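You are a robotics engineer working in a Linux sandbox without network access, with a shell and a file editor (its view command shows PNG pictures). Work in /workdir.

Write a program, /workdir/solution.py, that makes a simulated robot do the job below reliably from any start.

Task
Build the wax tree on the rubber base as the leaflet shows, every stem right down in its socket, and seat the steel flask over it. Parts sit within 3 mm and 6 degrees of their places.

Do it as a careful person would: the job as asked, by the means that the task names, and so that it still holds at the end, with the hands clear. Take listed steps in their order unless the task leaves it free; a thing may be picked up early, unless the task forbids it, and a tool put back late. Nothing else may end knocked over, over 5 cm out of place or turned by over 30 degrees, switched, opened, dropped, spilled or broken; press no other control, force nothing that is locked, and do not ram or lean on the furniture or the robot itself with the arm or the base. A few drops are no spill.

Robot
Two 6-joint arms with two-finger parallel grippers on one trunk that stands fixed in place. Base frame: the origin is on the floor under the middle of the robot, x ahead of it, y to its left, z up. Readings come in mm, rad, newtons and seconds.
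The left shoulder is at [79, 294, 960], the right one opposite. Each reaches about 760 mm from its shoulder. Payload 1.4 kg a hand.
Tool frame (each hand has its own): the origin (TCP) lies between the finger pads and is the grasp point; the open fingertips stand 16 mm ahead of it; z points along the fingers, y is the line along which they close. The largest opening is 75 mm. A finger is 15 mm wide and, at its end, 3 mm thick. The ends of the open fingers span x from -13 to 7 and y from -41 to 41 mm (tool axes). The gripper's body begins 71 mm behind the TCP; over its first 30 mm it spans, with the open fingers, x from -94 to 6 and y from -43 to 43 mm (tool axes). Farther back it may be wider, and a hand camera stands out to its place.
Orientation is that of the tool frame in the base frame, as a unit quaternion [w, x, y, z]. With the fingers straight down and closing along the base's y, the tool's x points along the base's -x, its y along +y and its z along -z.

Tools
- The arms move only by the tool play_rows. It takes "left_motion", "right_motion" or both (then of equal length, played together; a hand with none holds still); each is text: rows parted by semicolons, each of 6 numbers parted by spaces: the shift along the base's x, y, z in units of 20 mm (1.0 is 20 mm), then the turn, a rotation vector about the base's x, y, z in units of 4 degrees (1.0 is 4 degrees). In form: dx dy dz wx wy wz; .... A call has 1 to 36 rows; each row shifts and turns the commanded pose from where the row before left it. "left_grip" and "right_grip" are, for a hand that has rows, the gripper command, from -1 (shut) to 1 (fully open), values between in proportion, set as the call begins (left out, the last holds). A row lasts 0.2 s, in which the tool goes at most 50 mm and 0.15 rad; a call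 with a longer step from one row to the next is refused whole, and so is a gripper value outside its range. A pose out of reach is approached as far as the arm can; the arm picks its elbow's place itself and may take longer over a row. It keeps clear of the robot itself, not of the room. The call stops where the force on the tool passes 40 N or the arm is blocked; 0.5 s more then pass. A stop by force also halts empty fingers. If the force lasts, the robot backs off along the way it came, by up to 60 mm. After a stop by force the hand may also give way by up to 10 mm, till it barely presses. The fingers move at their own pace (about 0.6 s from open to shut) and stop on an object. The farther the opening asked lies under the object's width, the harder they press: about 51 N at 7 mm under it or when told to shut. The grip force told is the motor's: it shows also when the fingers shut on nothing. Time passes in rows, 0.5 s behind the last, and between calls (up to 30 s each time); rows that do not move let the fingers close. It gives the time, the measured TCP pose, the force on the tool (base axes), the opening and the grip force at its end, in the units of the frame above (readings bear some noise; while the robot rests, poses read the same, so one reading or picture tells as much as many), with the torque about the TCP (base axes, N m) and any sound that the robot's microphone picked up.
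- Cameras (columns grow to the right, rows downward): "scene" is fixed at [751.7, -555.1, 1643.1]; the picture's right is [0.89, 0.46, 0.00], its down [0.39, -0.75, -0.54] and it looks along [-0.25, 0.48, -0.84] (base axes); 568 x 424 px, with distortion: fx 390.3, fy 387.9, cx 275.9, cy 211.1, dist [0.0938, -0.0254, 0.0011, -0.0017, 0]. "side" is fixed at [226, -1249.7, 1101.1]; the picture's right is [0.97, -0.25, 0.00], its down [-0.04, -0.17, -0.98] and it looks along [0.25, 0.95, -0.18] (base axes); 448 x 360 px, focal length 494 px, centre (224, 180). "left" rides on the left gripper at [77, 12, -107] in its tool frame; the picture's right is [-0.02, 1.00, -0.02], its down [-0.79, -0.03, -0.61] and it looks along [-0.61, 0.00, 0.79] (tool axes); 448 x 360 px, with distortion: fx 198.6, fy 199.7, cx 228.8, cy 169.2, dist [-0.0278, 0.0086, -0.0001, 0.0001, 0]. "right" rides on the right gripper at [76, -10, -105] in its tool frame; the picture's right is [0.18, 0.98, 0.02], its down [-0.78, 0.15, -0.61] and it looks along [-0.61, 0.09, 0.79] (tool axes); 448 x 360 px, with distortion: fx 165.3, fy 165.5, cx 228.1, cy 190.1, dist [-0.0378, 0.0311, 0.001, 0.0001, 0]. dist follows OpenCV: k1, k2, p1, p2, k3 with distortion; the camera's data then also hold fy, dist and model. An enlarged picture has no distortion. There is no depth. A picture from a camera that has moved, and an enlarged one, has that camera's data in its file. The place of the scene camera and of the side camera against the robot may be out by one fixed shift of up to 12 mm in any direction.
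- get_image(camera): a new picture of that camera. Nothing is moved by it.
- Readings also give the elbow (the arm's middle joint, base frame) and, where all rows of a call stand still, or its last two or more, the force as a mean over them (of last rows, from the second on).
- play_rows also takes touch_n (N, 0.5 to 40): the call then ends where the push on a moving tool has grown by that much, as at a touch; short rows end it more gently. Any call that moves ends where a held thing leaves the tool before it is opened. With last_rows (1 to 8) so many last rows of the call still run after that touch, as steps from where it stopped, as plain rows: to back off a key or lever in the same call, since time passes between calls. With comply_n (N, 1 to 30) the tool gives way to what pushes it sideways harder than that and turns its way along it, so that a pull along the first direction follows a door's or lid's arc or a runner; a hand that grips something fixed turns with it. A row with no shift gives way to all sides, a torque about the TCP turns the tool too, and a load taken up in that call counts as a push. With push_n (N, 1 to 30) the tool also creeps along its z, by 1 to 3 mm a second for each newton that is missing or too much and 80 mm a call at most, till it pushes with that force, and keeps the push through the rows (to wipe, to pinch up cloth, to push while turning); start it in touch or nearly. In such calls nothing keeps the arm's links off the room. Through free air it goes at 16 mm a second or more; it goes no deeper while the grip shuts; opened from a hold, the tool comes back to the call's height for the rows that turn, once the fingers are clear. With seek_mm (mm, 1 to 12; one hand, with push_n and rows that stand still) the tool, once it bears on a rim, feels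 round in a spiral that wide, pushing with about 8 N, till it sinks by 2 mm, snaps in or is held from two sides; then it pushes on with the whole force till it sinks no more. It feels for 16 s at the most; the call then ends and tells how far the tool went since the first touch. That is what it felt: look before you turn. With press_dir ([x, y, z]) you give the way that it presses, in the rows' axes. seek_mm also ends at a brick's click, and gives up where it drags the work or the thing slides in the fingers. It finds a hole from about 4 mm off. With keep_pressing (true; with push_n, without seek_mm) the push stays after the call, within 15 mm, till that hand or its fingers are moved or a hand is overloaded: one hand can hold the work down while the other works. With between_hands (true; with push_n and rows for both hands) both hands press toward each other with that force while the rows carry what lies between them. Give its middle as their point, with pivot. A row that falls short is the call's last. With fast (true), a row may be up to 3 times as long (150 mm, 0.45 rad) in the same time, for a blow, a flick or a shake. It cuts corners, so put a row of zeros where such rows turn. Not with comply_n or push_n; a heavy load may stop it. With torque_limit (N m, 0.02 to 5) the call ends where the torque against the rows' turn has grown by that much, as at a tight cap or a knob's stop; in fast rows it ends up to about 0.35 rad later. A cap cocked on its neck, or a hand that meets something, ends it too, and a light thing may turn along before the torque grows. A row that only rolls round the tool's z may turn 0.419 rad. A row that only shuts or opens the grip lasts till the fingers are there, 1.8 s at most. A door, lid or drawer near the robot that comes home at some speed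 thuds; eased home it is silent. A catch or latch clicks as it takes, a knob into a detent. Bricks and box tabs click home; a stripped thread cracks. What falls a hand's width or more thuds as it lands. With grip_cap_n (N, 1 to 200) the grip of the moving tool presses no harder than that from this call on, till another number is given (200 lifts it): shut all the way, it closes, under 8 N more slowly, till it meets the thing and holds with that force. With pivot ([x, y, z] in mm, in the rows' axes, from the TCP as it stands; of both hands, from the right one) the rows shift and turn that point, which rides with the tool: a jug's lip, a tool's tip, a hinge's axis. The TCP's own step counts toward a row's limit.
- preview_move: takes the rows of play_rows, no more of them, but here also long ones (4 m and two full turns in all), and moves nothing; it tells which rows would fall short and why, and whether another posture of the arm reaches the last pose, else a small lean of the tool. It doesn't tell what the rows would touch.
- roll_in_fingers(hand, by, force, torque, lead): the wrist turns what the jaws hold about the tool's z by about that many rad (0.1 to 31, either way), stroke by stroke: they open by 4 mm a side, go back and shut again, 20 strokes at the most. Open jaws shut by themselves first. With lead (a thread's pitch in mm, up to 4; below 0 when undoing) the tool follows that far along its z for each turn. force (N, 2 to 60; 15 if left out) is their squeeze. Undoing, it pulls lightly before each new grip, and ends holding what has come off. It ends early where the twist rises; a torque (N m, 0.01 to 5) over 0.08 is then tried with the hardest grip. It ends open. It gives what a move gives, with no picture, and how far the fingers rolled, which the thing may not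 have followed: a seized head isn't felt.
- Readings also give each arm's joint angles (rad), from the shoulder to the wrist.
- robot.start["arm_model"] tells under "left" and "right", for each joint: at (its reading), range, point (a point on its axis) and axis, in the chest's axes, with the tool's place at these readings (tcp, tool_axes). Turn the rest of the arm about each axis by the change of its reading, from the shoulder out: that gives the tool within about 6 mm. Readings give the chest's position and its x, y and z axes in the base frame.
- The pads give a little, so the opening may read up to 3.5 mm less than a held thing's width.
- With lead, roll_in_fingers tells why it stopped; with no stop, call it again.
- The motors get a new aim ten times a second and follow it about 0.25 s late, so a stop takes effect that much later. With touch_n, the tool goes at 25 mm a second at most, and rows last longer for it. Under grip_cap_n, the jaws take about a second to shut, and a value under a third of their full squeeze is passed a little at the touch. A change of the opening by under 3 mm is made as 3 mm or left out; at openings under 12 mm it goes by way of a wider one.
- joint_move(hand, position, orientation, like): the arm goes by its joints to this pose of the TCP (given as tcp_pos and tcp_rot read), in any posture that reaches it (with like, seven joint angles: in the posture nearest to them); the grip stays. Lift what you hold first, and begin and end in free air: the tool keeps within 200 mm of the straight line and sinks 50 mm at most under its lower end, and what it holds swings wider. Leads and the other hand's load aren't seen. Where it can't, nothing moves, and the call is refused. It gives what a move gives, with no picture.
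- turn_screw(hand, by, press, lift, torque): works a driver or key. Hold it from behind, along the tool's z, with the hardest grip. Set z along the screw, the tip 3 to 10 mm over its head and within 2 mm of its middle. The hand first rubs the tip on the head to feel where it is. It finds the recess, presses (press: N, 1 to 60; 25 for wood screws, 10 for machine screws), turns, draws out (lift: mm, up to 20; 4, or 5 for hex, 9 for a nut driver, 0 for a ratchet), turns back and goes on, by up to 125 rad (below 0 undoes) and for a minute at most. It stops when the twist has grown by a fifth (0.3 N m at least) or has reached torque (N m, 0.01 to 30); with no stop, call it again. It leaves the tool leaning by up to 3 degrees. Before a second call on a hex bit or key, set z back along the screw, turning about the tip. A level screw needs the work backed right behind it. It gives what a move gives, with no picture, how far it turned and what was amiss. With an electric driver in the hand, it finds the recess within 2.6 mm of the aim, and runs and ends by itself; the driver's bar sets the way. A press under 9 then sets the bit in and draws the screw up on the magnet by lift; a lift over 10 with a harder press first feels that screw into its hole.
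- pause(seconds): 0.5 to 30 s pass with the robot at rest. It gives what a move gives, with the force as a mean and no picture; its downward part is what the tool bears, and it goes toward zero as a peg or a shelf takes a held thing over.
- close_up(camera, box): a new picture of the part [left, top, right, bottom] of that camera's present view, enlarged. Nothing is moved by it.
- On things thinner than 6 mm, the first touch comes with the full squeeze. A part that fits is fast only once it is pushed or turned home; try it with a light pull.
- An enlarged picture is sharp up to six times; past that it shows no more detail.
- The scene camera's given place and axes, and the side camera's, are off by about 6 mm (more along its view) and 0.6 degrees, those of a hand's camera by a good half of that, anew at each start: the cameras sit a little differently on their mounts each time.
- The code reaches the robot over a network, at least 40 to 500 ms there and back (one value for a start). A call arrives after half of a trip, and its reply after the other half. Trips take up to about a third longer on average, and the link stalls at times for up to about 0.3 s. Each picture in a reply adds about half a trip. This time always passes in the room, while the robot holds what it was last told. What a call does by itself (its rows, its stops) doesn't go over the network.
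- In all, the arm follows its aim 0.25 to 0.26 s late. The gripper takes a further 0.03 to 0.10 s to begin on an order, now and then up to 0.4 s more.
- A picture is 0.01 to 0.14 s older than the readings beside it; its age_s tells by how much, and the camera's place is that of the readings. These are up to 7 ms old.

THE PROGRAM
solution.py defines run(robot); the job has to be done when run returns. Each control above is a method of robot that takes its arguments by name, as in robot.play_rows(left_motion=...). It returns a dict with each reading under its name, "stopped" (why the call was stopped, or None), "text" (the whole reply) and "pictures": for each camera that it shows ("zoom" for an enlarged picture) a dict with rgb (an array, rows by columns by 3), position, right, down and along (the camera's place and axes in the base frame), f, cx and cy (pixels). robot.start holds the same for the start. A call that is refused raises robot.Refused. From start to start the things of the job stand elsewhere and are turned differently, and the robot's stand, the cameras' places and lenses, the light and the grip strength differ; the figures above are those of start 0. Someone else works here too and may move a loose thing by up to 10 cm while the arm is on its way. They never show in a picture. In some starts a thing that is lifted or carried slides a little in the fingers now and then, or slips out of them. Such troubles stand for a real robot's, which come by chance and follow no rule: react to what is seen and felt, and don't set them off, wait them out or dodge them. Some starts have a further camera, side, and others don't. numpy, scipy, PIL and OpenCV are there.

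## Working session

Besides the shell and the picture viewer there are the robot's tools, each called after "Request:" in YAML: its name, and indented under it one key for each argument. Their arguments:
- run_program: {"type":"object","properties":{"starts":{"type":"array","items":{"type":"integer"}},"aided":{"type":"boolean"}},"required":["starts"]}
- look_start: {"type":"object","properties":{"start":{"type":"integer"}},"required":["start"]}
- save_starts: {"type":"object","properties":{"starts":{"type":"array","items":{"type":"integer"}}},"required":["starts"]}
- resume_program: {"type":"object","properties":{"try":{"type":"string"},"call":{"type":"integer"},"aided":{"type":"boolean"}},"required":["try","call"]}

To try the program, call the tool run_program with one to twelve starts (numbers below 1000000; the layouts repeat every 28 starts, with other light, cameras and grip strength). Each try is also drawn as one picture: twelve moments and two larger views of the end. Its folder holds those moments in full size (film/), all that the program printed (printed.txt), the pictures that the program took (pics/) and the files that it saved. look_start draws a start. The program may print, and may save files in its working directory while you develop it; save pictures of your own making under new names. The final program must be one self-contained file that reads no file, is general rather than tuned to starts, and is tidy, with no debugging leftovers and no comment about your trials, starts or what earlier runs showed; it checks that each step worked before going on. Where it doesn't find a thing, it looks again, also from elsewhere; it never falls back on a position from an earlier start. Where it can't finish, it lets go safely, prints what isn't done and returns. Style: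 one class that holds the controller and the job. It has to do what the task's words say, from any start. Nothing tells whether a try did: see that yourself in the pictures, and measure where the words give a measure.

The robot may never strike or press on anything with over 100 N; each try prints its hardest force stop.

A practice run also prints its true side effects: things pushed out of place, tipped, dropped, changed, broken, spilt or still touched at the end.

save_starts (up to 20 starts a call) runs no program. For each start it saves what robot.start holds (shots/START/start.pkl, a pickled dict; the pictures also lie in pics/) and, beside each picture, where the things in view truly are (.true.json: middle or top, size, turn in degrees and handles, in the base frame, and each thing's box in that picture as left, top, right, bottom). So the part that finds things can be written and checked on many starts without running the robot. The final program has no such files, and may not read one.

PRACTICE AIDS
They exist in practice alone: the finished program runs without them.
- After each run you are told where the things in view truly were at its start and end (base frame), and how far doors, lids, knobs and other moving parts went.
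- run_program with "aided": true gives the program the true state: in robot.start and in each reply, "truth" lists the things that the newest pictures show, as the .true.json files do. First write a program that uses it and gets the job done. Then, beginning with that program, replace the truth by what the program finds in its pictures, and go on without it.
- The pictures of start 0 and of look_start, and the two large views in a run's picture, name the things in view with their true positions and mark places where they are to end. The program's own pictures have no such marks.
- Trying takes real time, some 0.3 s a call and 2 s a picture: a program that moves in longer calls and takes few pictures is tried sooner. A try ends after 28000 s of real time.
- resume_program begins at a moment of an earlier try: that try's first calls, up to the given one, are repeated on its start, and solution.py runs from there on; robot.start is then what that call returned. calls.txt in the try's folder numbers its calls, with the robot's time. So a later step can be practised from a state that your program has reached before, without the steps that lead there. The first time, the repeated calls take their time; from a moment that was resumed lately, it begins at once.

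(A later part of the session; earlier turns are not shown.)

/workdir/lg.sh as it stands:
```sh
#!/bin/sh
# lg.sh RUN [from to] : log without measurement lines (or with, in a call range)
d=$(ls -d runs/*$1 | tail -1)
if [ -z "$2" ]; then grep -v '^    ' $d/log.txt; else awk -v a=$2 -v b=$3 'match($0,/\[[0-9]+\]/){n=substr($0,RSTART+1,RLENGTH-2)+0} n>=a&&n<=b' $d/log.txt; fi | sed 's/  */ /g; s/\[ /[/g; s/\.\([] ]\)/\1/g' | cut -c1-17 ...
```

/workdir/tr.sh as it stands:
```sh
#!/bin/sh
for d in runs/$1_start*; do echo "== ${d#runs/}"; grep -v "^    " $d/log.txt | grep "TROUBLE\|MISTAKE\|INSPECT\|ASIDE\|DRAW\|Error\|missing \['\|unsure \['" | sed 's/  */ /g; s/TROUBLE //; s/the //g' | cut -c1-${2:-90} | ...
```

```bash
cd /workdir; ./tr.sh 064 48 | cut -c1-1100; ./lg.sh 064_start127 | grep "tree\|INSERT\|TROUBLE" | cut -c1-70 | tr '\n' ';'
```

```text
== 064_start126
[703] left arm was stopped: stopped in row 6 (le;[761] wide band lies otherwise than it seemed;[769] wide band is not where it was;
== 064_start127
missing [] unsure ['hub', 'signet ring'];[1175] flask does not go in;
== 064_start128

== 064_start132
[231] signet ring is not where it was;INSPECT wide band;[709] no hand could take wide band;
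== 064_start133
missing [] unsure ['flask'];[192] sprue sits badly;[395] right arm was stopped: stopped in row 14 (;[687] wide band stuck in rack;[818] a wide band was missing;[843] right hand did not get hold of wide band;[863] wide band lies otherwise than it seemed;[874] wide band is not where it was;[888] wide band lies otherwise than it seemed;[896] wide band is not where it was;[953] wide band sits badly;
== 064_start134
[185] left arm was stopped: stopped in row 10 (l;[811] wide band sits badly;[1025] left arm was stopped: stopped in row 10 (;INSPECT solitaire;[1101] no hand could take solitaire;
== 064_start135
[117] base is not where it was;[1155] solitaire is not where it was;
== 064_start139
[448] left arm was stopped: stopped in row 4 (le;[1266] flask does not go in;[1417] flask does not go in;[1551] flask does not go in;[1624] flask does not go in;
== 064_start140
MISTAKE signet ring [518. 411. 750.] False;missing ['signet ring'] unsure [];[608] a signet ring was missing;INSPECT signet ring;[617] no hand could take signet ring;[647] left hand did not get hold of signet ring;[673] left hand did not get hold of signet ring;[692] left hand did not get hold of signet ring;[935] wide band stuck in rack;[1040] a wide band was missing;
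== 064_start25
[356] left arm finds no way to make room;[924] right arm was stopped: stopped in row 12 (;INSPECT flask;[1185] no hand could take flask;INSPECT flask;[1188] no hand could take flask;INSPECT flask;[1193] no hand could take flask;INSPECT flask;[1199] no hand could take flask;INSPECT flask;[1203] no hand could take flask;INSPECT flask;[1207] no hand could take flask;INSPECT flask;[1213] no hand could take flask;INSPECT flask;[1217] no hand could take flask;INSPECT flask;[1221] no hand could take flask;INSPECT flask;[1227] no hand could take flask;INSPECT flask;[1231] no hand could take flask;INSPECT flask;[1236] no hand could take flask;INSPECT flask;[1242] no hand could take flask;INSPECT flask;[1245] no hand could take flask;INSPECT flask;[1248] no hand could take flask;INSPECT flask;[1254] no hand could take flask;INSPECT flask;[1258] no hand could take flask;INSPECT flask;[1262] no hand could take flask;INSPECT flask;[1268] no hand could take flask;INSPECT flask;[1271] no hand could take flask;INSPECT flask;[1276] no hand could take flask;KeyError: 'gave up';
== 064_start47
MISTAKE sprue [ 713. -186. 820.] False;INSPECT signet ring;[342] no hand could take signet ring;DRAW signet ring [701. 229. 750.] left 0.0 [ 0. ;[368] signet ring did not follow fingers;INSPECT signet ring;[376] no hand could take signet ring;DRAW signet ring [699. 231. 751.] left 0.0 [ 0. ;INSPECT signet ring;[495] no hand could take signet ring;DRAW signet ring [756. 65. 751.] left 0.0 [ 0.1 ;DRAW signet ring [751. 74. 751.] left 0.0 [ 0.1 ;[533] signet ring did not follow fingers;INSPECT signet ring;[540] no hand could take signet ring;DRAW signet ring [747. 79. 750.] left 0.0 [ 0. -;DRAW signet ring [735. 61. 750.] left 0.0 [-0.2 ;DRAW signet ring [707. 122. 750.] left 0.0 [-0.1;INSPECT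 signet ring;[673] no hand could take signet ring;DRAW signet ring [675. 74. 750.] left 0.0 [-0.8 ;[696] signet ring did not follow fingers;INSPECT signet ring;[701] no hand could take signet ring;DRAW signet ring [675. 75. 750.] left 0.0 [-0.8 ;[1011] wide band is not where it was;INSPECT wide band;[1030] no hand could take wide band;
INSERT sprue right [0 -0 1];INSERT hub right [0 0 1];INSERT signet ring right [-0.4 0.4 0.82];INSERT signet ring right [0.42 -0.4 0.82];INSERT signet ring right [-0.38 -0.41 0.83];INSERT signet ring left [0.39 0.41 0.82]; tree signet ring 2.0 0.0 [-0.1 0.3 0.1 0.9 5.3 0.4]; tree signet ring 2.0 0.0 [-0.2 -0.2 0.1 -0.9 5.4 1.5]; tree signet ring 2.0 0.0 [-0.4 -0.1 0 -0.7 5.4 0 ]; tree signet ring 2.0 0.0 [0.5 -0 0.1 0.5 -5.9 -0.9];INSERT hub left [0 0 1];INSERT wide band left [0.42 0.4 0.82];INSERT wide band right [0.42 -0.4 0.82];INSERT wide band left [-0.4 0.41 0.82];INSERT wide band left [-0.4 -0.4 0.82]; tree wide band 2.0 0.0 [0.1 -0.3 0.3 -1.2 -5.2 -0.8]; tree wide band 2.0 0.0 [-0.3 0.2 0.2 -0.4 5.3 -0 ]; tree wide band 2.0 0.0 [-0.4 0.3 -0.2 0.7 5.3 0.2]; tree wide band 2.0 0.0 [0.3 0.4 -0.1 1.3 -5.5 0.4];INSERT hub left [0.01 0 1 ];INSERT solitaire left [0.4 0.42 0.82];INSERT solitaire right [0.42 -0.39 0.82];INSERT solitaire left [-0.41 0.4 0.82];INSERT solitaire right [-0.41 -0.41 0.82]; tree solitaire 2.0 0.0 [-0.5 -0.1 0.3 -0.8 5.7 -0.2]; tree solitaire 2.0 0.0 [0.3 -0.2 0.3 -0 -5.6 0.2]; tree solitaire 2.0 0.0 [0.3 0 0.2 0.9 -5.8 0.5]; tree solitaire 2.0 0.0 [-0.2 -0.3 0.3 0.3 5.5 -0.2];INSERT flask right [0 0 1];TROUBLE [1175] the flask does not go in;INSERT flask right [0 0 1];
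```

```bash
cd /workdir && ./lg.sh 064_start127 | sed -n '/PICK flask/,$p' | cut -c1-110 | head -52; echo; ./lg.sh 064_start139 | sed -n '/PICK flask/,$p' | cut -c1-110 | head -60
```

```text
PICK flask [455 -467 819] right 2 [-0.6 -0 -0.8 89 -49 112.2] pitch 50
 dock [1042] 0 [3.3 2 -36.8] [-1 1 0] F [-0 1 1]
 dock [1045] 0.0 [-2.5 2.2 -0.8] [-0 -0 -0] F [-3 1 -0]
 closed 3.8 59.6
 in hand [-2.7 -0.8 -0.9 -0.6 0 -1.1]
 ck [1050]
 direct 1.6 passing inf relay inf
INSERT flask right [0 0 1]
 fit [1055] [-13.9 12.3 148.6] [2.1 2.7 -1.8] F [-0 0 -6] lag [10.5 0.6 -0.8]
 fit [1058] [-3 1.7 130.6] [0.6 0.1 -0.3] F [0 -0 -5] lag [3.4 -1.7 1.3]
 fit [1061] [-5.5 3.8 103.1] [0.9 0.8 -0.7] F [-1 -0 -3] lag [4.2 -1.2 0.2]
 fit [1064] [-2.8 0.2 102.4] [0.3 0.4 0 ] F [2 1 -4] lag [3 -1.6 2.2]
 fit [1067] [-2.4 -0.9 78.7] [-0.2 0.4 -0.2] F [-2 0 -5] lag [0.5 -1.2 -0.8]
 fit [1070] [-0.8 -0.8 50.7] [-0.1 0.6 -0 ] F [1 0 -5] lag [-0.7 -0.1 0.2]
 fit [1073] [-1.9 -1.9 23.5] [-0.4 0.5 -0 ] F [-0 0 -5] lag [-0.7 -1.1 -0.6]
 fit [1076] [-0.3 -0.4 16.8] [-0.1 -0.1 -0.4] F [-0 0 -4] lag [-0.5 -0.5 -0.7]
 fit [1079] [-0.8 -3.1 9.8] [-0.5 -0.1 -0.4] F [-1 -1 -5] lag [-1.7 -2 -1 ]
 fit [1082] [-0.7 -3.5 5.4] [-0.5 -0.2 0.1] F [-0 0 -4] lag [-0.7 -2.6 0.1]
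 fit [1086] [0 -0.8 16 ] [-0.1 -0.2 -0 ] F [0 -0 -4] lag [0.1 -0.4 -0.2]
 fit [1089] [-0.5 -3.4 10.5] [-0.6 -0 -0.2] F [0 -0 -4] lag [-1.6 -1.6 -0.9]
 fit [1092] [-0.7 -3.6 7 ] [-0.6 -0.1 -0.2] F [-1 0 -4] lag [-1.3 -2.2 -0.4]
 fit [1096] [-1 -1.4 16.7] [-0.2 0.1 -0.4] F [-0 0 -3] lag [-0.4 -0.9 -0.3]
 fit [1099] [-0.8 -3.5 8.9] [-0.6 0 -0.3] F [-0 0 -4] lag [-1 -1.7 -0.1]
 fit [1103] [-1.2 -1.7 16.8] [-0.1 0.1 -0.5] F [0 1 -4] lag [-0.8 -1.4 -0.2]
 fit [1106] [-1 -3.6 9.5] [-0.6 -0.1 -0 ] F [0 0 -4] lag [-1.2 -2.3 -1 ]
 fit [1110] [-0.6 -1.2 16.4] [-0.2 -0.1 -0.4] F [1 1 -4] lag [-0.3 -1.1 -0.2]
 fit [1113] [-1 -3.5 9.7] [-0.6 -0.1 -0.2] F [1 0 -4] lag [-1.3 -2.3 -0.5]
 fit [1117] [-1.5 -0.5 15.7] [-0 0 -0.5] F [1 -0 -4] lag [0.6 -1.1 -0.1]
 fit [1120] [-0.8 -3.7 11.5] [-0.5 -0.1 -0.4] F [-0 1 -4] lag [-2.2 -2.2 -1.2]
 fit [1124] [-0.2 -1.9 16.6] [-0.3 -0.2 -0.2] F [-0 -0 -5] lag [-0.6 -1.2 -0.2]
 fit [1127] [-0.7 -3.5 10.5] [-0.7 -0.1 -0.1] F [-0 -0 -4] lag [-1.9 -2 -1.4]
 fit [1131] [-1.4 -2.5 16.5] [-0.3 0.1 -0.4] F [-0 0 -4] lag [-0.7 -2.1 0.3]
 fit [1134] [-0.1 0.8 16 ] [-0 -0.1 -0.2] F [-0 1 -4] lag [0.5 0.3 -0.6]
 fit [1137] [-0.3 -0 14.9] [-0.2 -0 -0.2] F [-0 0 1] lag [-3.9 -0.1 -5 ]
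 fit [1141] [-0.3 -3.7 12.7] [-0.5 0 0.3] F [-3 -0 -6] lag [-2.2 -1.9 -0.7]
 fit [1145] [0.7 -0.4 16.3] [-0.1 -0.1 0.3] F [-2 -1 -4] lag [-0.5 0.2 -0.1]
 fit [1148] [-0.4 -0.3 14.8] [-0.2 -0.2 -0 ] F [-1 -0 2] lag [-3.6 -0.6 -5.6]
 fit [1152] [-0.6 -3.8 11.7] [-0.5 0 0.2] F [-2 -2 -6] lag [-1.3 -1.8 -0.2]
 fit [1156] [0.6 -0.7 17.4] [-0.3 -0.2 0.2] F [0 1 -4] lag [-0.9 0.1 -1.1]
 fit [1159] [0.5 -1 14.8] [-0.2 -0.3 -0 ] F [-0 -1 3] lag [-5.2 -0.7 -5.8]
 fit [1163] [0.6 -3 14.2] [-0.6 -0 0.5] F [-2 -1 -6] lag [-2.7 -0.7 -1 ]
 fit [1167] [-0.5 -4.1 12.1] [-0.5 -0.1 0.1] F [-2 -1 -4] lag [-2 -1.9 -1.2]
 fit [1171] [0.4 -1.3 16.6] [-0.3 -0.2 0 ] F [-1 -0 -4] lag [-0.4 -0.5 -0.5]
 fit [1174] [-0.3 -3.5 9.2] [-0.7 -0.2 0.2] F [-1 1 -4] lag [-1 -1.7 -0.4]
TROUBLE [1175] the flask does not go in
 ck [1175]
 turn 3.6 0 3.6 2.59
 turn 5.84 35 6.19 2.13
 ck [1184]
 direct 3.8 passing inf relay inf
INSERT flask right [0 0 1]
 fit [1189] [-19.1 11.8 144 ] [1.9 3.2 -2 ] F [2 1 -5] lag [14.9 -3.8 2 ]

PICK flask [501 -451 818] right 2 [-0.6 -0 -0.8 89 -49 112.2] pitch 50
 dock [1123] 0 [-1.4 2.6 -40 ] [0 1 1] F [-0 -0 1]
 dock [1126] 0.0 [0.7 -0.3 -0.9] [0 0 -0] F [-2 1 0]
 closed 3.7 56.8
 in hand [-1.6 -0.9 0 -0.5 0.7 -1.2]
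 ck [1131]
 direct 1.5 passing inf relay inf
INSERT flask right [0 -0 1]
 fit [1136] [-7.5 2.2 152.7] [0.1 2.2 -1.5] F [-2 -2 -7] lag [3.1 0 -0.2]
 fit [1139] [-4.1 -1.1 137.2] [-0.4 0.3 -0.7] F [0 1 -4] lag [-0.3 -2.6 -3.6]
 fit [1142] [-0.6 -1.2 134.9] [-0.1 0.1 -0.7] F [-0 -0 -5] lag [-1.1 -1 -0.3]
 fit [1145] [-2.3 0.5 105.4] [0 0.2 -0.1] F [-1 -1 -6] lag [1.6 -1 -0.5]
 fit [1148] [-0.8 1.7 79 ] [0.2 0 -0.1] F [-0 0 -4] lag [0.2 0.2 -1.7]
 fit [1151] [-0.1 1.3 49.5] [-0.2 0 -0.2] F [-1 1 -4] lag [1.1 1.1 -0.2]
 fit [1154] [-0.4 0.4 22.9] [-0.1 -0.1 0.2] F [-0 -0 -4] lag [0.2 -0.1 -1.4]
 fit [1157] [0.6 -2.5 20 ] [-0.5 -0.2 0 ] F [-0 0 -4] lag [-3.1 -0.9 -2.3]
 fit [1160] [-0.4 -1.6 19.3] [-0.3 0.2 -0.3] F [-1 -1 -2] lag [-2.6 -0.7 -1.9]
 fit [1163] [-2.4 -14.7 13.8] [-2.8 0.5 -0.1] F [-0 1 -3] lag [-7.8 -7 -2.1]
 fit [1167] [0.2 0.9 17.7] [0.1 -0.1 -0.2] F [-1 -1 -3] lag [-0.9 0.4 -1.6]
 fit [1170] [2.1 0.9 16.8] [-0.3 -0.3 -0.1] F [-1 -3 4] lag [-6.4 1.5 -7.6]
 fit [1174] [5.2 1.6 16.6] [-0.2 -0.9 0.3] F [-3 -2 -1] lag [-3.4 2.7 -3.4]
 fit [1178] [0.3 1.5 17.2] [0 -0 0.2] F [-2 -0 -2] lag [-0.1 1.1 -1.5]
 fit [1181] [1.4 1.4 16.6] [-0.1 -0.3 0.1] F [-2 -2 3] lag [-5.5 1.2 -7.5]
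 fit [1185] [3.3 1.7 16.6] [-0.1 -0.5 0.2] F [-4 -3 -2] lag [-3.2 2 -3.7]
 fit [1189] [-0.8 1 17.6] [0.1 -0.2 -0.2] F [-3 -1 -2] lag [0 -0.5 -2.2]
 fit [1192] [0.5 1.1 16.8] [-0.2 -0.3 -0.2] F [-2 -1 3] lag [-5.5 0.5 -8.1]
 fit [1196] [1.2 2.4 16.2] [0.1 -0.5 -0.1] F [-1 -1 -2] lag [-1.6 0.9 -4.3]
 fit [1200] [0.8 4.5 14.5] [0.2 -0.2 -0.8] F [-4 -2 -0] lag [-1.9 2.9 -3.5]
 fit [1204] [-0.1 2.1 16.4] [0.2 -0.2 -0.1] F [-2 -2 -3] lag [0.4 0.9 -1.2]
 fit [1207] [0.4 2.4 15.6] [0.2 -0.2 0.2] F [-1 -2 1] lag [-4.3 1.1 -6.6]
 fit [1211] [-1.6 2.5 15.1] [-0.4 -0.1 -0.8] F [-3 -3 -4] lag [-1.4 -0.9 -3.4]
 fit [1215] [-0.3 2.8 15 ] [-0.4 -0.4 -0.8] F [-3 -2 1] lag [-3.4 -0.9 -4.3]
 fit [1219] [-0.7 4.3 14.4] [0.7 0.1 0.3] F [-1 -0 -5] lag [2.2 1.7 -0.2]
 fit [1222] [-1.2 -0.6 19.2] [-0.2 0.1 0.1] F [-1 0 -3] lag [-1.6 -0.6 -2.6]
 fit [1225] [1.3 -1.5 18.4] [-0.4 0.3 -0.1] F [-2 -2 4] lag [-9.2 -0.8 -8.8]
 fit [1229] [2.8 4.2 14.8] [0.5 -0.9 -0.2] F [-4 -2 -2] lag [-0.7 2.4 -1.6]
 fit [1233] [-0 -0.2 18.4] [-0.1 0.2 0.4] F [-0 -2 -2] lag [-1.6 0.4 -1.5]
 fit [1236] [0.2 0.1 17.1] [-0.5 -0.1 0.4] F [-2 -2 2] lag [-6.5 0.7 -8.5]
 fit [1240] [6.8 5 14.5] [0.6 -0.9 0.4] F [-2 -2 -4] lag [-2.9 4.8 -1 ]
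 fit [1244] [-0.3 1.3 17 ] [0 -0.1 0.3] F [0 -0 -2] lag [0.2 0.7 -1.6]
 fit [1247] [-0.4 3.4 14.4] [0.2 -0.1 0.5] F [-1 -2 2] lag [-2.9 1.5 -6.7]
 fit [1251] [2.8 3.7 14.6] [0.3 -0.4 -0.1] F [-4 -2 1] lag [-2.9 2.7 -3.1]
 fit [1255] [-1.1 0.9 17.7] [0.1 -0.2 0.2] F [-0 0 -1] lag [-0.1 -0.7 -2.4]
 fit [1258] [-0.1 3.5 14.6] [0.1 -0.3 0.1] F [-2 -1 4] lag [-3.5 1 -7.5]
 fit [1262] [1.1 2.4 16.1] [0.3 -0.4 0.5] F [-1 0 -3] lag [0.4 1.3 -1.1]
 fit [1265] [1.1 3.5 14.5] [0.4 -0.5 0.7] F [-1 -1 1] lag [-3 1.6 -6.1]
TROUBLE [1266] the flask does not go in
 ck [1266]
 turn 3.72 0 3.72 1.45
 turn 7.02 0 7.02 3.74
 ck [1273]
 direct 2.7 passing inf relay inf
INSERT flask right [0 -0 1]
 fit [1276] [-14.1 5.9 149.8] [2.1 2.9 -1.3] F [2 1 -3] lag [5.8 -3.4 1.2]
 fit [1279] [-2.4 0.4 139.8] [-1.2 0.7 -0.2] F [0 1 -4] lag [-0.8 2.2 -5.4]
 fit [1282] [-2.3 0.2 109.7] [-0.3 0.4 -0.7] F [1 1 -5] lag [-1.1 -0.1 -3.2]
 fit [1285] [-0.6 0.6 77.7] [-0.3 0.1 -0.4] F [0 0 -3] lag [0.9 0.8 -0.1]
 fit [1288] [-1.4 -0.8 48.9] [-0.1 -0.1 -0.4] F [-2 -1 -5] lag [1.3 -1.5 0.4]
 fit [1291] [1.4 1 24.2] [0.1 -0.1 0.2] F [1 0 -5] lag [-1.5 1.2 -1.8]
 fit [1294] [-0.2 0.5 18 ] [0 0.1 -0.2] F [-1 -0 -3] lag [-1.1 0.3 -1.6]
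```

```bash
cd /workdir && cat dev/film.py; ./lg.sh 064_start127 1053 1083 | grep -v " fit " | cut -c1-90; python3 dev/film.py 064_start127 4 0.9 1054-1058 1075-1082
```

```text
import sys,pickle,cv2,numpy as np,glob
sys.path.insert(0,'/workdir/dev')
# film.py RUN cols scale a-b c d-e
d=sorted(glob.glob(f'/workdir/runs/*{sys.argv[1]}'))[-1]; F=pickle.load(open(d+'/film.pkl','rb')); cols=int(sys.argv[2]); k=float(sys.argv[3]); sel=[]
for a in sys.argv[4:]:
    r=[int(x) for x in a.split('-')]; sel+=[n for n in sorted(F) if r[0]<=n<=r[-1]]
W,H=int(448*k),int(360*k); out=np.zeros((H*((len(sel)+cols-1)//cols),W*cols,3),np.uint8)
for i,n in enumerate(sel):
    im=cv2.imdecode(np.frombuffer(F[n][1],np.uint8),1); s=min(W/im.shape[1],H/im.shape[0]); im=cv2.resize(im,None,fx=s,fy=s,interpolation=cv2.INTER_AREA if s<1 else cv2.INTER_CUBIC)[:H,:W].copy()
    t=f'{n} {F[n][0]}'; m=int(W/7)
    for j in range(0,len(t),m):
        for c,w in(((0,0,0),2),((255,255,255),1)): cv2.putText(im,t[j:j+m],(2,11+12*(j//m)),0,.38,c,w,cv2.LINE_AA)
    out[i//cols*H:i//cols*H+im.shape[0],i%cols*W:i%cols*W+im.shape[1]]=im
cv2.imwrite('/workdir/v/a.png',out); print(d,len(sel))
 [1054] right base - NO 
 [1054] right flask q0.93 n399 s0/0 m0 [-0.2 0.2 0.1 0 0 -0.2]
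 [1055] left base q0.71 n313 s0/0 m3** [2.8 -2.5 -2.7 -0.5 -0.2 0.1]
 [1055] left flask q1.00 n17 s0/0 m1 NO [-7.8 1.5 1.1 0.9 2.1 -0.4]
 [1057] right base - NO 
 [1057] right flask q0.85 n364 s0/0 m0 [0 0 0.1 -0 -0.1 0 ]
 [1058] left base q0.71 n316 s0/0 m1** [0 -0 -0 -0.1 0.1 0 ]
 [1058] left flask q0.89 n17 s0/0 m0 NO [-4.4 1.5 0.5 0.7 1.4 -0.2]
 [1060] right base - NO 
 [1060] right flask q0.89 n382 s0/0 m0 [0.1 0.1 0.2 -0 -0.1 -0.1]
 [1061] left base q0.72 n343 s0/0 m0** [0.3 -0 0.1 -0 0.1 0 ]
 [1061] left flask q0.91 n51 s0/0 m2 [-3.9 1.1 -2.1 0.3 0.7 -0.2]
 [1063] right base - NO 
 [1063] right flask q0.89 n384 s0/0 m0 [-0.1 0.1 0.1 -0 -0 -0.1]
 [1064] left base q0.72 n363 s0/0 m0** [0.3 -0 0.1 -0 0 0 ]
 [1064] left flask q0.98 n64 s0/0 m1 [-0.9 -0.3 -0.4 0 0.2 0 ]
 [1066] right base - NO 
 [1066] right flask q0.91 n391 s0/0 m0 [-0.1 0 0.1 -0 0 -0 ]
 [1067] left base q0.72 n387 s0/0 m0** [0.4 -0 0.2 -0 0 0 ]
 [1067] left flask q0.83 n86 s0/0 m2 [-1.8 -2.9 0.5 -0.3 0.4 0.2]
 [1069] right base - NO 
 [1069] right flask q0.87 n375 s0/0 m0 [0 -0 0 -0 0 -0]
 [1070] left base q0.70 n405 s0/0 m0** [0.3 -0 0.1 0 0 0.1]
 [1070] left flask q0.82 n141 s0/0 m2 [-1.3 -0.8 0.1 -0.1 0.5 0.2]
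 [1072] right base - NO 
 [1072] right flask q0.89 n381 s0/0 m0 [0.1 -0.1 0 -0 0 -0 ]
 [1073] left base q0.79 n300 s0/0 m0 [0.2 -0.1 0.1 0 0 0 ]
 [1073] left flask q0.96 n178 s0/0 m1 [-1.2 -0.9 0.3 -0.2 0.3 0.1]
 [1075] right base - NO 
 [1075] right flask q0.88 n379 s0/0 m0 [0.1 0 -0 -0 -0 -0 ]
 [1076] left base q0.78 n284 s0/0 m0 [0.1 -0 0.1 0 0 0 ]
 [1076] left flask q0.93 n174 s0/0 m0 [-0.3 -1.2 0.6 -0.1 0.1 0.1]
 [1078] right base - NO 
 [1078] right flask q0.91 n391 s0/0 m0 [0 0 -0 -0 -0 -0]
 [1079] left base q0.78 n224 s0/0 m0 [0.2 -0 0 0 0 0.1]
 [1079] left flask q0.98 n110 s0/0 m0 [-0.7 -1.2 0.5 -0.2 0.1 -0 ]
 [1081] right base - NO 
 [1081] right flask q0.89 n384 s0/0 m0 [0 0 -0 0 -0 0]
 [1082] left base q0.78 n219 s0/0 m0 [0.1 0 0 0 0 0 ]
 [1082] left flask q0.95 n108 s0/0 m0 [-0.3 -0.5 0.2 -0.1 0 -0 ]
/workdir/runs/064_start127 10
```

View /workdir/v/a.png

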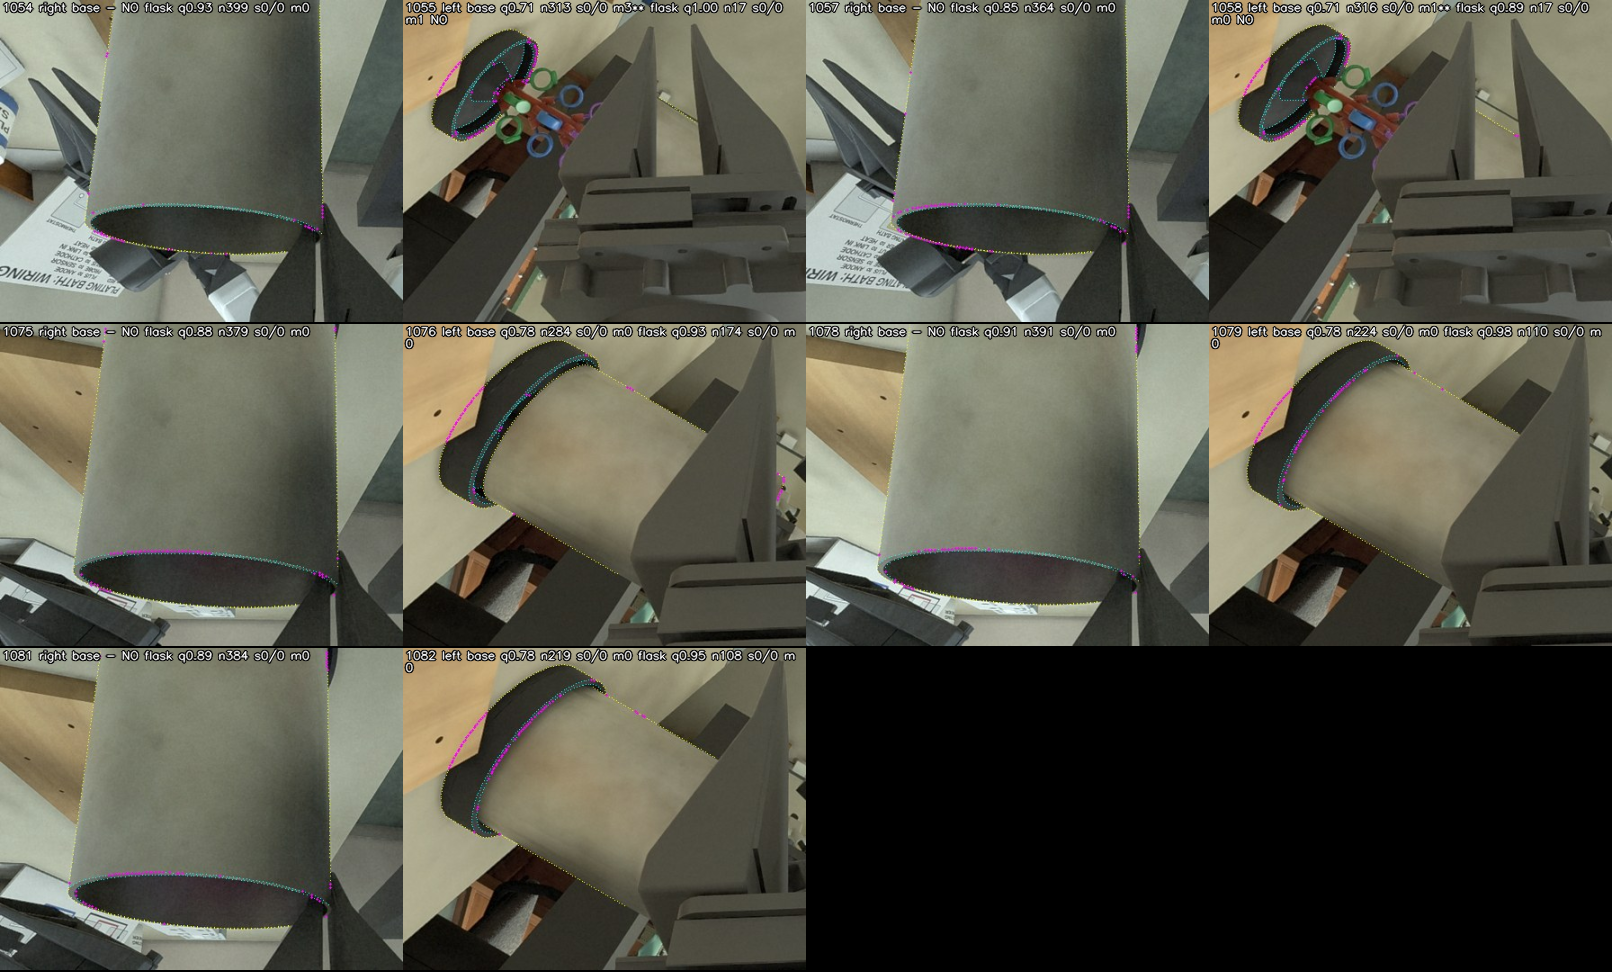

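```bash
cd /workdir && ./lg.sh 064_start139 1134 1171 | grep -v " fit \|right" | cut -c1-90; ./lg.sh 064_start139 | tail -32 | cut -c1-100; python3 dev/film.py 064_start139 4 0.9 1136 1154 1160 1163 1170 1276 1294 1721-1724
```

```text
 [1136] left base q0.90 n236 s0/0 m1 [-3 0.8 -0.6 0.3 0.4 0 ]
 [1136] left flask q0.86 n263 s0/0 m1 [0.8 -1.4 -0.8 -0.1 0.4 -0.1]
 [1139] left base q0.90 n255 s0/0 m0 [-0.4 -0.4 -0.3 0.1 0 -0.1]
 [1139] left flask q0.92 n264 s0/0 m1 [0.6 -0.5 0.1 0 0.1 -0.2]
 [1142] left base q0.91 n257 s0/0 m0 [-0.3 -0.5 -0.4 0 0 -0 ]
 [1142] left flask q0.93 n203 s0/0 m0 [0.2 -0.1 0.4 -0 -0 -0.1]
 [1145] left base q0.89 n295 s0/0 m0 [-0.2 -0.1 -0.1 0 0 -0 ]
 [1145] left flask q0.93 n216 s0/0 m0 [-0.4 -0.1 0.2 -0.1 0.1 -0 ]
 [1148] left base q0.88 n331 s0/0 m0 [-0 -0.1 -0.1 0 0 0 ]
 [1148] left flask q0.86 n210 s0/0 m0 [0.1 0.3 0 0 -0 0 ]
 [1151] left base q0.84 n373 s0/0 m0 [0 0.2 0 0.1 0 -0.1]
 [1151] left flask q0.85 n228 s0/0 m0 [-0.4 -0.2 0.3 -0.1 0 -0 ]
 [1154] left base q0.93 n311 s0/0 m0 [0.2 0.2 0.2 0 0 -0.1]
 [1154] left flask q0.90 n268 s0/0 m1 [1.4 -0.4 -0.6 -0 -0.2 0.2]
 [1157] left base q0.93 n304 s0/0 m0 [0.2 0.2 0.1 0 0 -0 ]
 [1157] left flask q0.88 n266 s0/0 m0 [0.7 -0.4 0.1 -0.1 -0.1 -0 ]
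 [1160] left base q0.95 n310 s0/0 m0 [-0 0.4 0.1 0.1 0.1 0 ]
 [1160] left flask q0.88 n268 s0/0 m0 [0.1 -0.2 0.3 -0.1 -0 -0.1]
 [1163] left base q0.97 n225 s0/0 m1 [0.5 -0 0.3 0 0 0 ]
 [1163] left flask q0.87 n245 s0/0 m5 [1.7 -1.3 1.1 -0.1 -0.2 -0 ]
 [1167] left base q0.92 n286 s0/0 m1 [0.1 -0.6 -0.1 0.1 0.1 0.1]
 [1167] left flask q0.86 n260 s0/0 m0 [1.3 -0.3 0 -0.1 -0.2 0.1]
 [1170] left base q0.94 n277 s0/0 m1 [0.4 -0.6 -0.2 0 0 -0.1]
 [1170] left flask q0.89 n276 s0/0 m0 [0.4 -0.3 0.3 -0.1 -0.1 -0.1]
 bearings left False 0
 bearings right False 0
 ck [1643]
costs [5] [5]
PICK flask [373 -101 818] left 2 [-0.6 0 -0.8 89 -49 112.2] pitch 50
 dock [1648] 0 [4 0.1 -36.3] [-0 0 0] F [1 -1 1]
 dock [1651] 0.0 [-1.8 3 -0.4] [-1 -0 -1] F [-2 2 0]
 closed 3.7 57.0
 in hand [-2.5 -0.8 -0.9 -0.6 -0.4 -0.9]
 ck [1656]
 direct 7.0 passing inf relay inf
INSERT flask left [0 -0 1]
 fit [1661] [15.6 5.8 154.7] [0.7 -2.8 -0.3] F [3 -1 -3] lag [-2.7 8.4 -1.3]
 fit [1664] [4.6 2 134.9] [-0.1 -0.6 0.4] F [0 0 -5] lag [-0.4 3.1 -1.2]
 fit [1667] [4.1 -1 135.8] [-0.4 -0.6 0.1] F [1 1 -4] lag [-2.2 2.1 -0.8]
 fit [1670] [1.6 0.2 134 ] [-0 -0.1 0.1] F [-0 0 -5] lag [-0.3 1 0.2]
 fit [1673] [-2 -1.4 104.3] [-0 0.5 0 ] F [-1 1 -4] lag [0.7 -1.6 2.1]
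 fit [1676] [2 -0.3 79.7] [0 -0.4 -0.1] F [1 0 -5] lag [-2 0.4 -0.9]
 fit [1679] [1.3 0.7 50.5] [-0 -0.1 -0.3] F [-0 0 -5] lag [-0.5 1.2 -0.3]
 fit [1682] [3.6 -2.1 22.9] [0 -0.7 -0.5] F [0 0 -5] lag [-3.4 0.7 1 ]
 fit [1685] [2.2 -1.1 22.5] [-0.2 -0.6 -0.2] F [0 2 -4] lag [-1.3 0.3 0 ]
 fit [1688] [-2.7 0.4 17.7] [-0.3 0.4 0.2] F [-1 -0 -4] lag [0.2 -0.7 -1.7]
 fit [1691] [2.5 -2.3 18.6] [-0.6 -0.7 -0.5] F [0 -0 -2] lag [-3.1 0.3 -1.1]
 fit [1694] [-1.5 -1.9 16.7] [-0.4 0.3 0.2] F [1 -0 -4] lag [-0.5 -1.1 0 ]
 fit [1697] [6.2 5.3 13.4] [0.5 -0.9 0.1] F [1 1 -3] lag [2.2 5.4 0.3]
 fit [1700] [-3.9 0.2 14.3] [0.1 0.5 0.2] F [1 1 -6] lag [2.2 -2.2 0.7]
 fit [1703] [-1.9 0 13.9] [-0.1 0.3 -0.1] F [-0 0 -4] lag [2.1 -0.7 1.4]
 fit [1706] [0.1 -0.1 10.8] [-0.1 -0.2 -0.1] F [-0 0 -5] lag [-0.1 -0.2 -0.2]
 fit [1709] [0.1 -0.1 8.4] [-0.1 -0.2 -0.1] F [1 -0 -4] lag [-1.6 -0.1 -2.3]
 fit [1713] [-0.1 -0.5 2.8] [0.1 -0.1 0.2] F [3 -1 -5] lag [1.4 -1.1 1 ]
 fit [1716] [-0.1 0 0.1] [0 -0.2 -0.5] F [-1 1 -4] lag [-1.3 -0.6 -1.5]
 fit [1721] [-0.5 0.2 -0.2] [-0.5 -0.1 -0.6] F [-2 -0 -2] lag [-1.3 0.2 0.3]
/workdir/runs/064_start139 8
```

View /workdir/v/a.png

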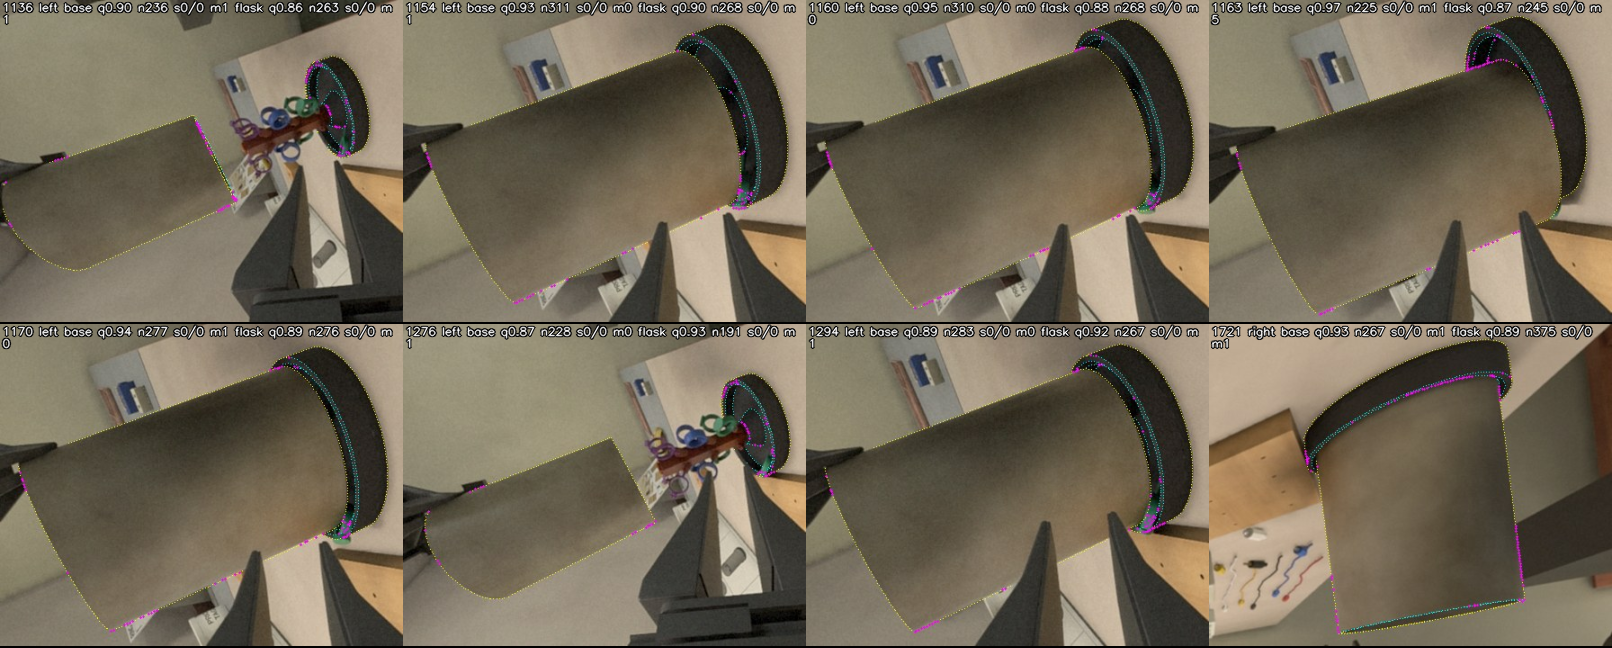

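```bash
cd /workdir && ./lg.sh 064_start139 | grep "tree\|INSERT\|TROUBLE\| ck" | head -90 | cut -c1-60 | tr '\n' ';' | sed 's/ ck //g'
```

```text
[0];[118];[121];[134];[149];[170];INSERT sprue right [0 0 1];[198];[215];INSERT hub right [0.01 -0.01 1 ];[285];[309];[329];INSERT signet ring left [0.37 0.4 0.84];[364];[384];[405];INSERT signet ring right [-0.38 -0.44 0.82];[432];TROUBLE [448] the left arm was stopped: stopped in row 4 (le;[448];[470];[494];INSERT signet ring right [0.43 -0.39 0.82];[521];[539];[557];[579];INSERT signet ring left [-0.42 0.38 0.82];[603]; tree signet ring 2.0 0.0 [-0.5 -0 0.2 -0.3 5.6 0.6]; tree signet ring 2.0 0.0 [-0.4 0.1 0.1 -0.4 5.5 0 ]; tree signet ring 2.0 0.0 [0.2 0.2 0 0.8 -5.3 -0.4]; tree signet ring 2.0 0.0 [0.3 -0.2 0.4 -0.3 -5.5 -0 ];[612];[629];INSERT hub left [0 -0 1];[669];[696];INSERT wide band left [0.39 0.42 0.82];[719];[736];INSERT wide band left [-0.38 -0.43 0.82];[755];[776];INSERT wide band left [-0.42 0.38 0.82];[800];[824];INSERT wide band left [0.42 -0.37 0.83];[845]; tree wide band 2.0 0.0 [-0.1 -0 0.3 -1 -5.2 2.4]; tree wide band 2.0 0.0 [-0.2 0.1 -0.1 -0.2 4.9 0.5]; tree wide band 2.0 0.0 [-0.2 -0.3 0.3 0.1 5.1 1 ]; tree wide band 2.0 0.0 [-0.3 -0.2 0.1 0.3 6.1 -1.2];[856];[870];INSERT hub right [-0.01 0 1 ];[905];[926];INSERT solitaire left [-0.36 -0.44 0.82];[951];[971];INSERT solitaire left [-0.43 0.38 0.82];[1001];[1022];INSERT solitaire left [0.42 -0.39 0.82];[1046];[1063];INSERT solitaire left [0.39 0.42 0.82];[1108]; tree solitaire 2.0 0.0 [-0.3 -0.2 -0 -1.6 4.9 2.7]; tree solitaire 2.0 0.0 [-0.6 0 0.3 1.1 6.1 -0.3]; tree solitaire 2.0 0.0 [0.5 0 0.4 -0.5 -5.8 -0.2]; tree solitaire 2.0 0.0 [0.3 -0.3 1.1 -1.1 -4.1 0.2];[1117];[1131];INSERT flask right [0 -0 1];TROUBLE [1266] the flask does not go in;[1266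];[1273];INSERT flask right [0 -0 1];TROUBLE [1417] the flask does not go in;[1417];[1425];[1436];[1453];INSERT flask left [0 -0 1];TROUBLE [1551] the flask does not go in;[1551];[1561];
```

```bash
cd /workdir && python3 dev/film.py 064_start139 6 0.6 667-668 701 717-718 741 753-754 781 798-799 829 843-844 853-856
```

```text
/workdir/runs/064_start139 9
```

View /workdir/v/a.png

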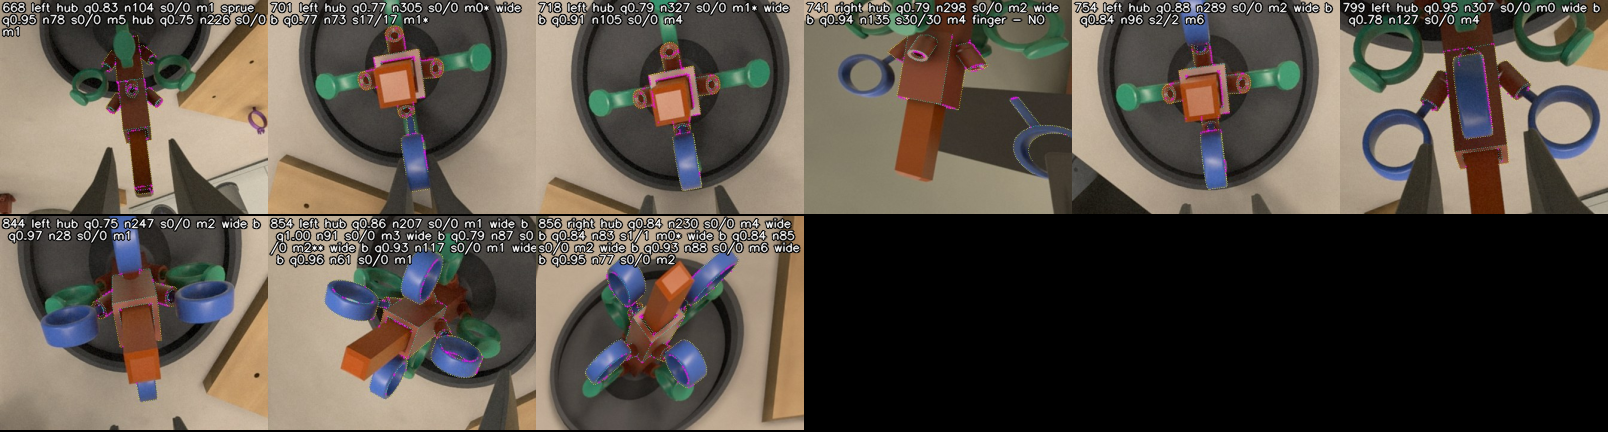

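```bash
cd /workdir && python3 dev/film.py 064_start139 6 0.6 904-905 950-951 1000-1001 1045-1046 1067-1068 1085-1086 1107-1108 1113-1117;  ./lg.sh 064_start139 1063 1108 | grep "fit\|!!" | cut -c1-100
```

```text
/workdir/runs/064_start139 17
 fit [1068] [0.8 -4.7 26.4] [-0 0.5 0 ] F [-0 0 0] lag [-1.2 -3.9 3.6]
 fit [1071] [-2.5 -1.1 10.8] [0.4 0.6 0.4] F [0 -0 1] lag [1.9 -0.5 -0.9]
 fit [1074] [-0.5 -0.9 8.9] [-0 0.2 0.9] F [-0 1 0] lag [0.2 -1.3 1 ]
 fit [1077] [-1.2 -0 9.9] [-0.3 0.6 0.6] F [0 -0 1] lag [0.9 0.2 0.3]
 fit [1080] [0.5 -1.4 8.4] [-0.3 -0.2 -0.2] F [0 -1 -0] lag [-0.5 -1.2 1.3]
 fit [1083] [-0.4 0 6.6] [0 -1.6 -0.6] F [-2 -0 -1] lag [1 0.2 3.1]
 fit [1086] [0.2 -0.4 5.4] [-0.3 -1.9 -1.2] F [1 -0 1] lag [0.2 0.7 0 ]
 fit [1090] [0.3 0.4 4.5] [4.3 -2.7 1.5] F [-3 1 -0] lag [-2.3 3.2 -2.2]
 fit [1094] [2.1 4.3 8.4] [-1.6 2 -1.4] F [-0 0 2] lag [-1.6 1.9 1.1]
 fit [1097] [0 0.6 8.2] [-0.6 -0 0.6] F [-1 0 1] lag [0.5 -0.4 1 ]
 fit [1100] [-0.2 0.2 2.8] [-0.1 -0 1.4] F [0 0 -0] lag [1.2 -0.1 0.3]
 fit [1103] [-0.2 0.7 1.2] [-0.1 -1.8 0.9] F [2 -0 1] lag [-0.4 0.9 -2.4]
 fit [1108] [0.6 0.3 0.5] [-0.3 -5.8 -0.3] F [-1 0 -1] lag [0.6 1.4 -1.8]
```

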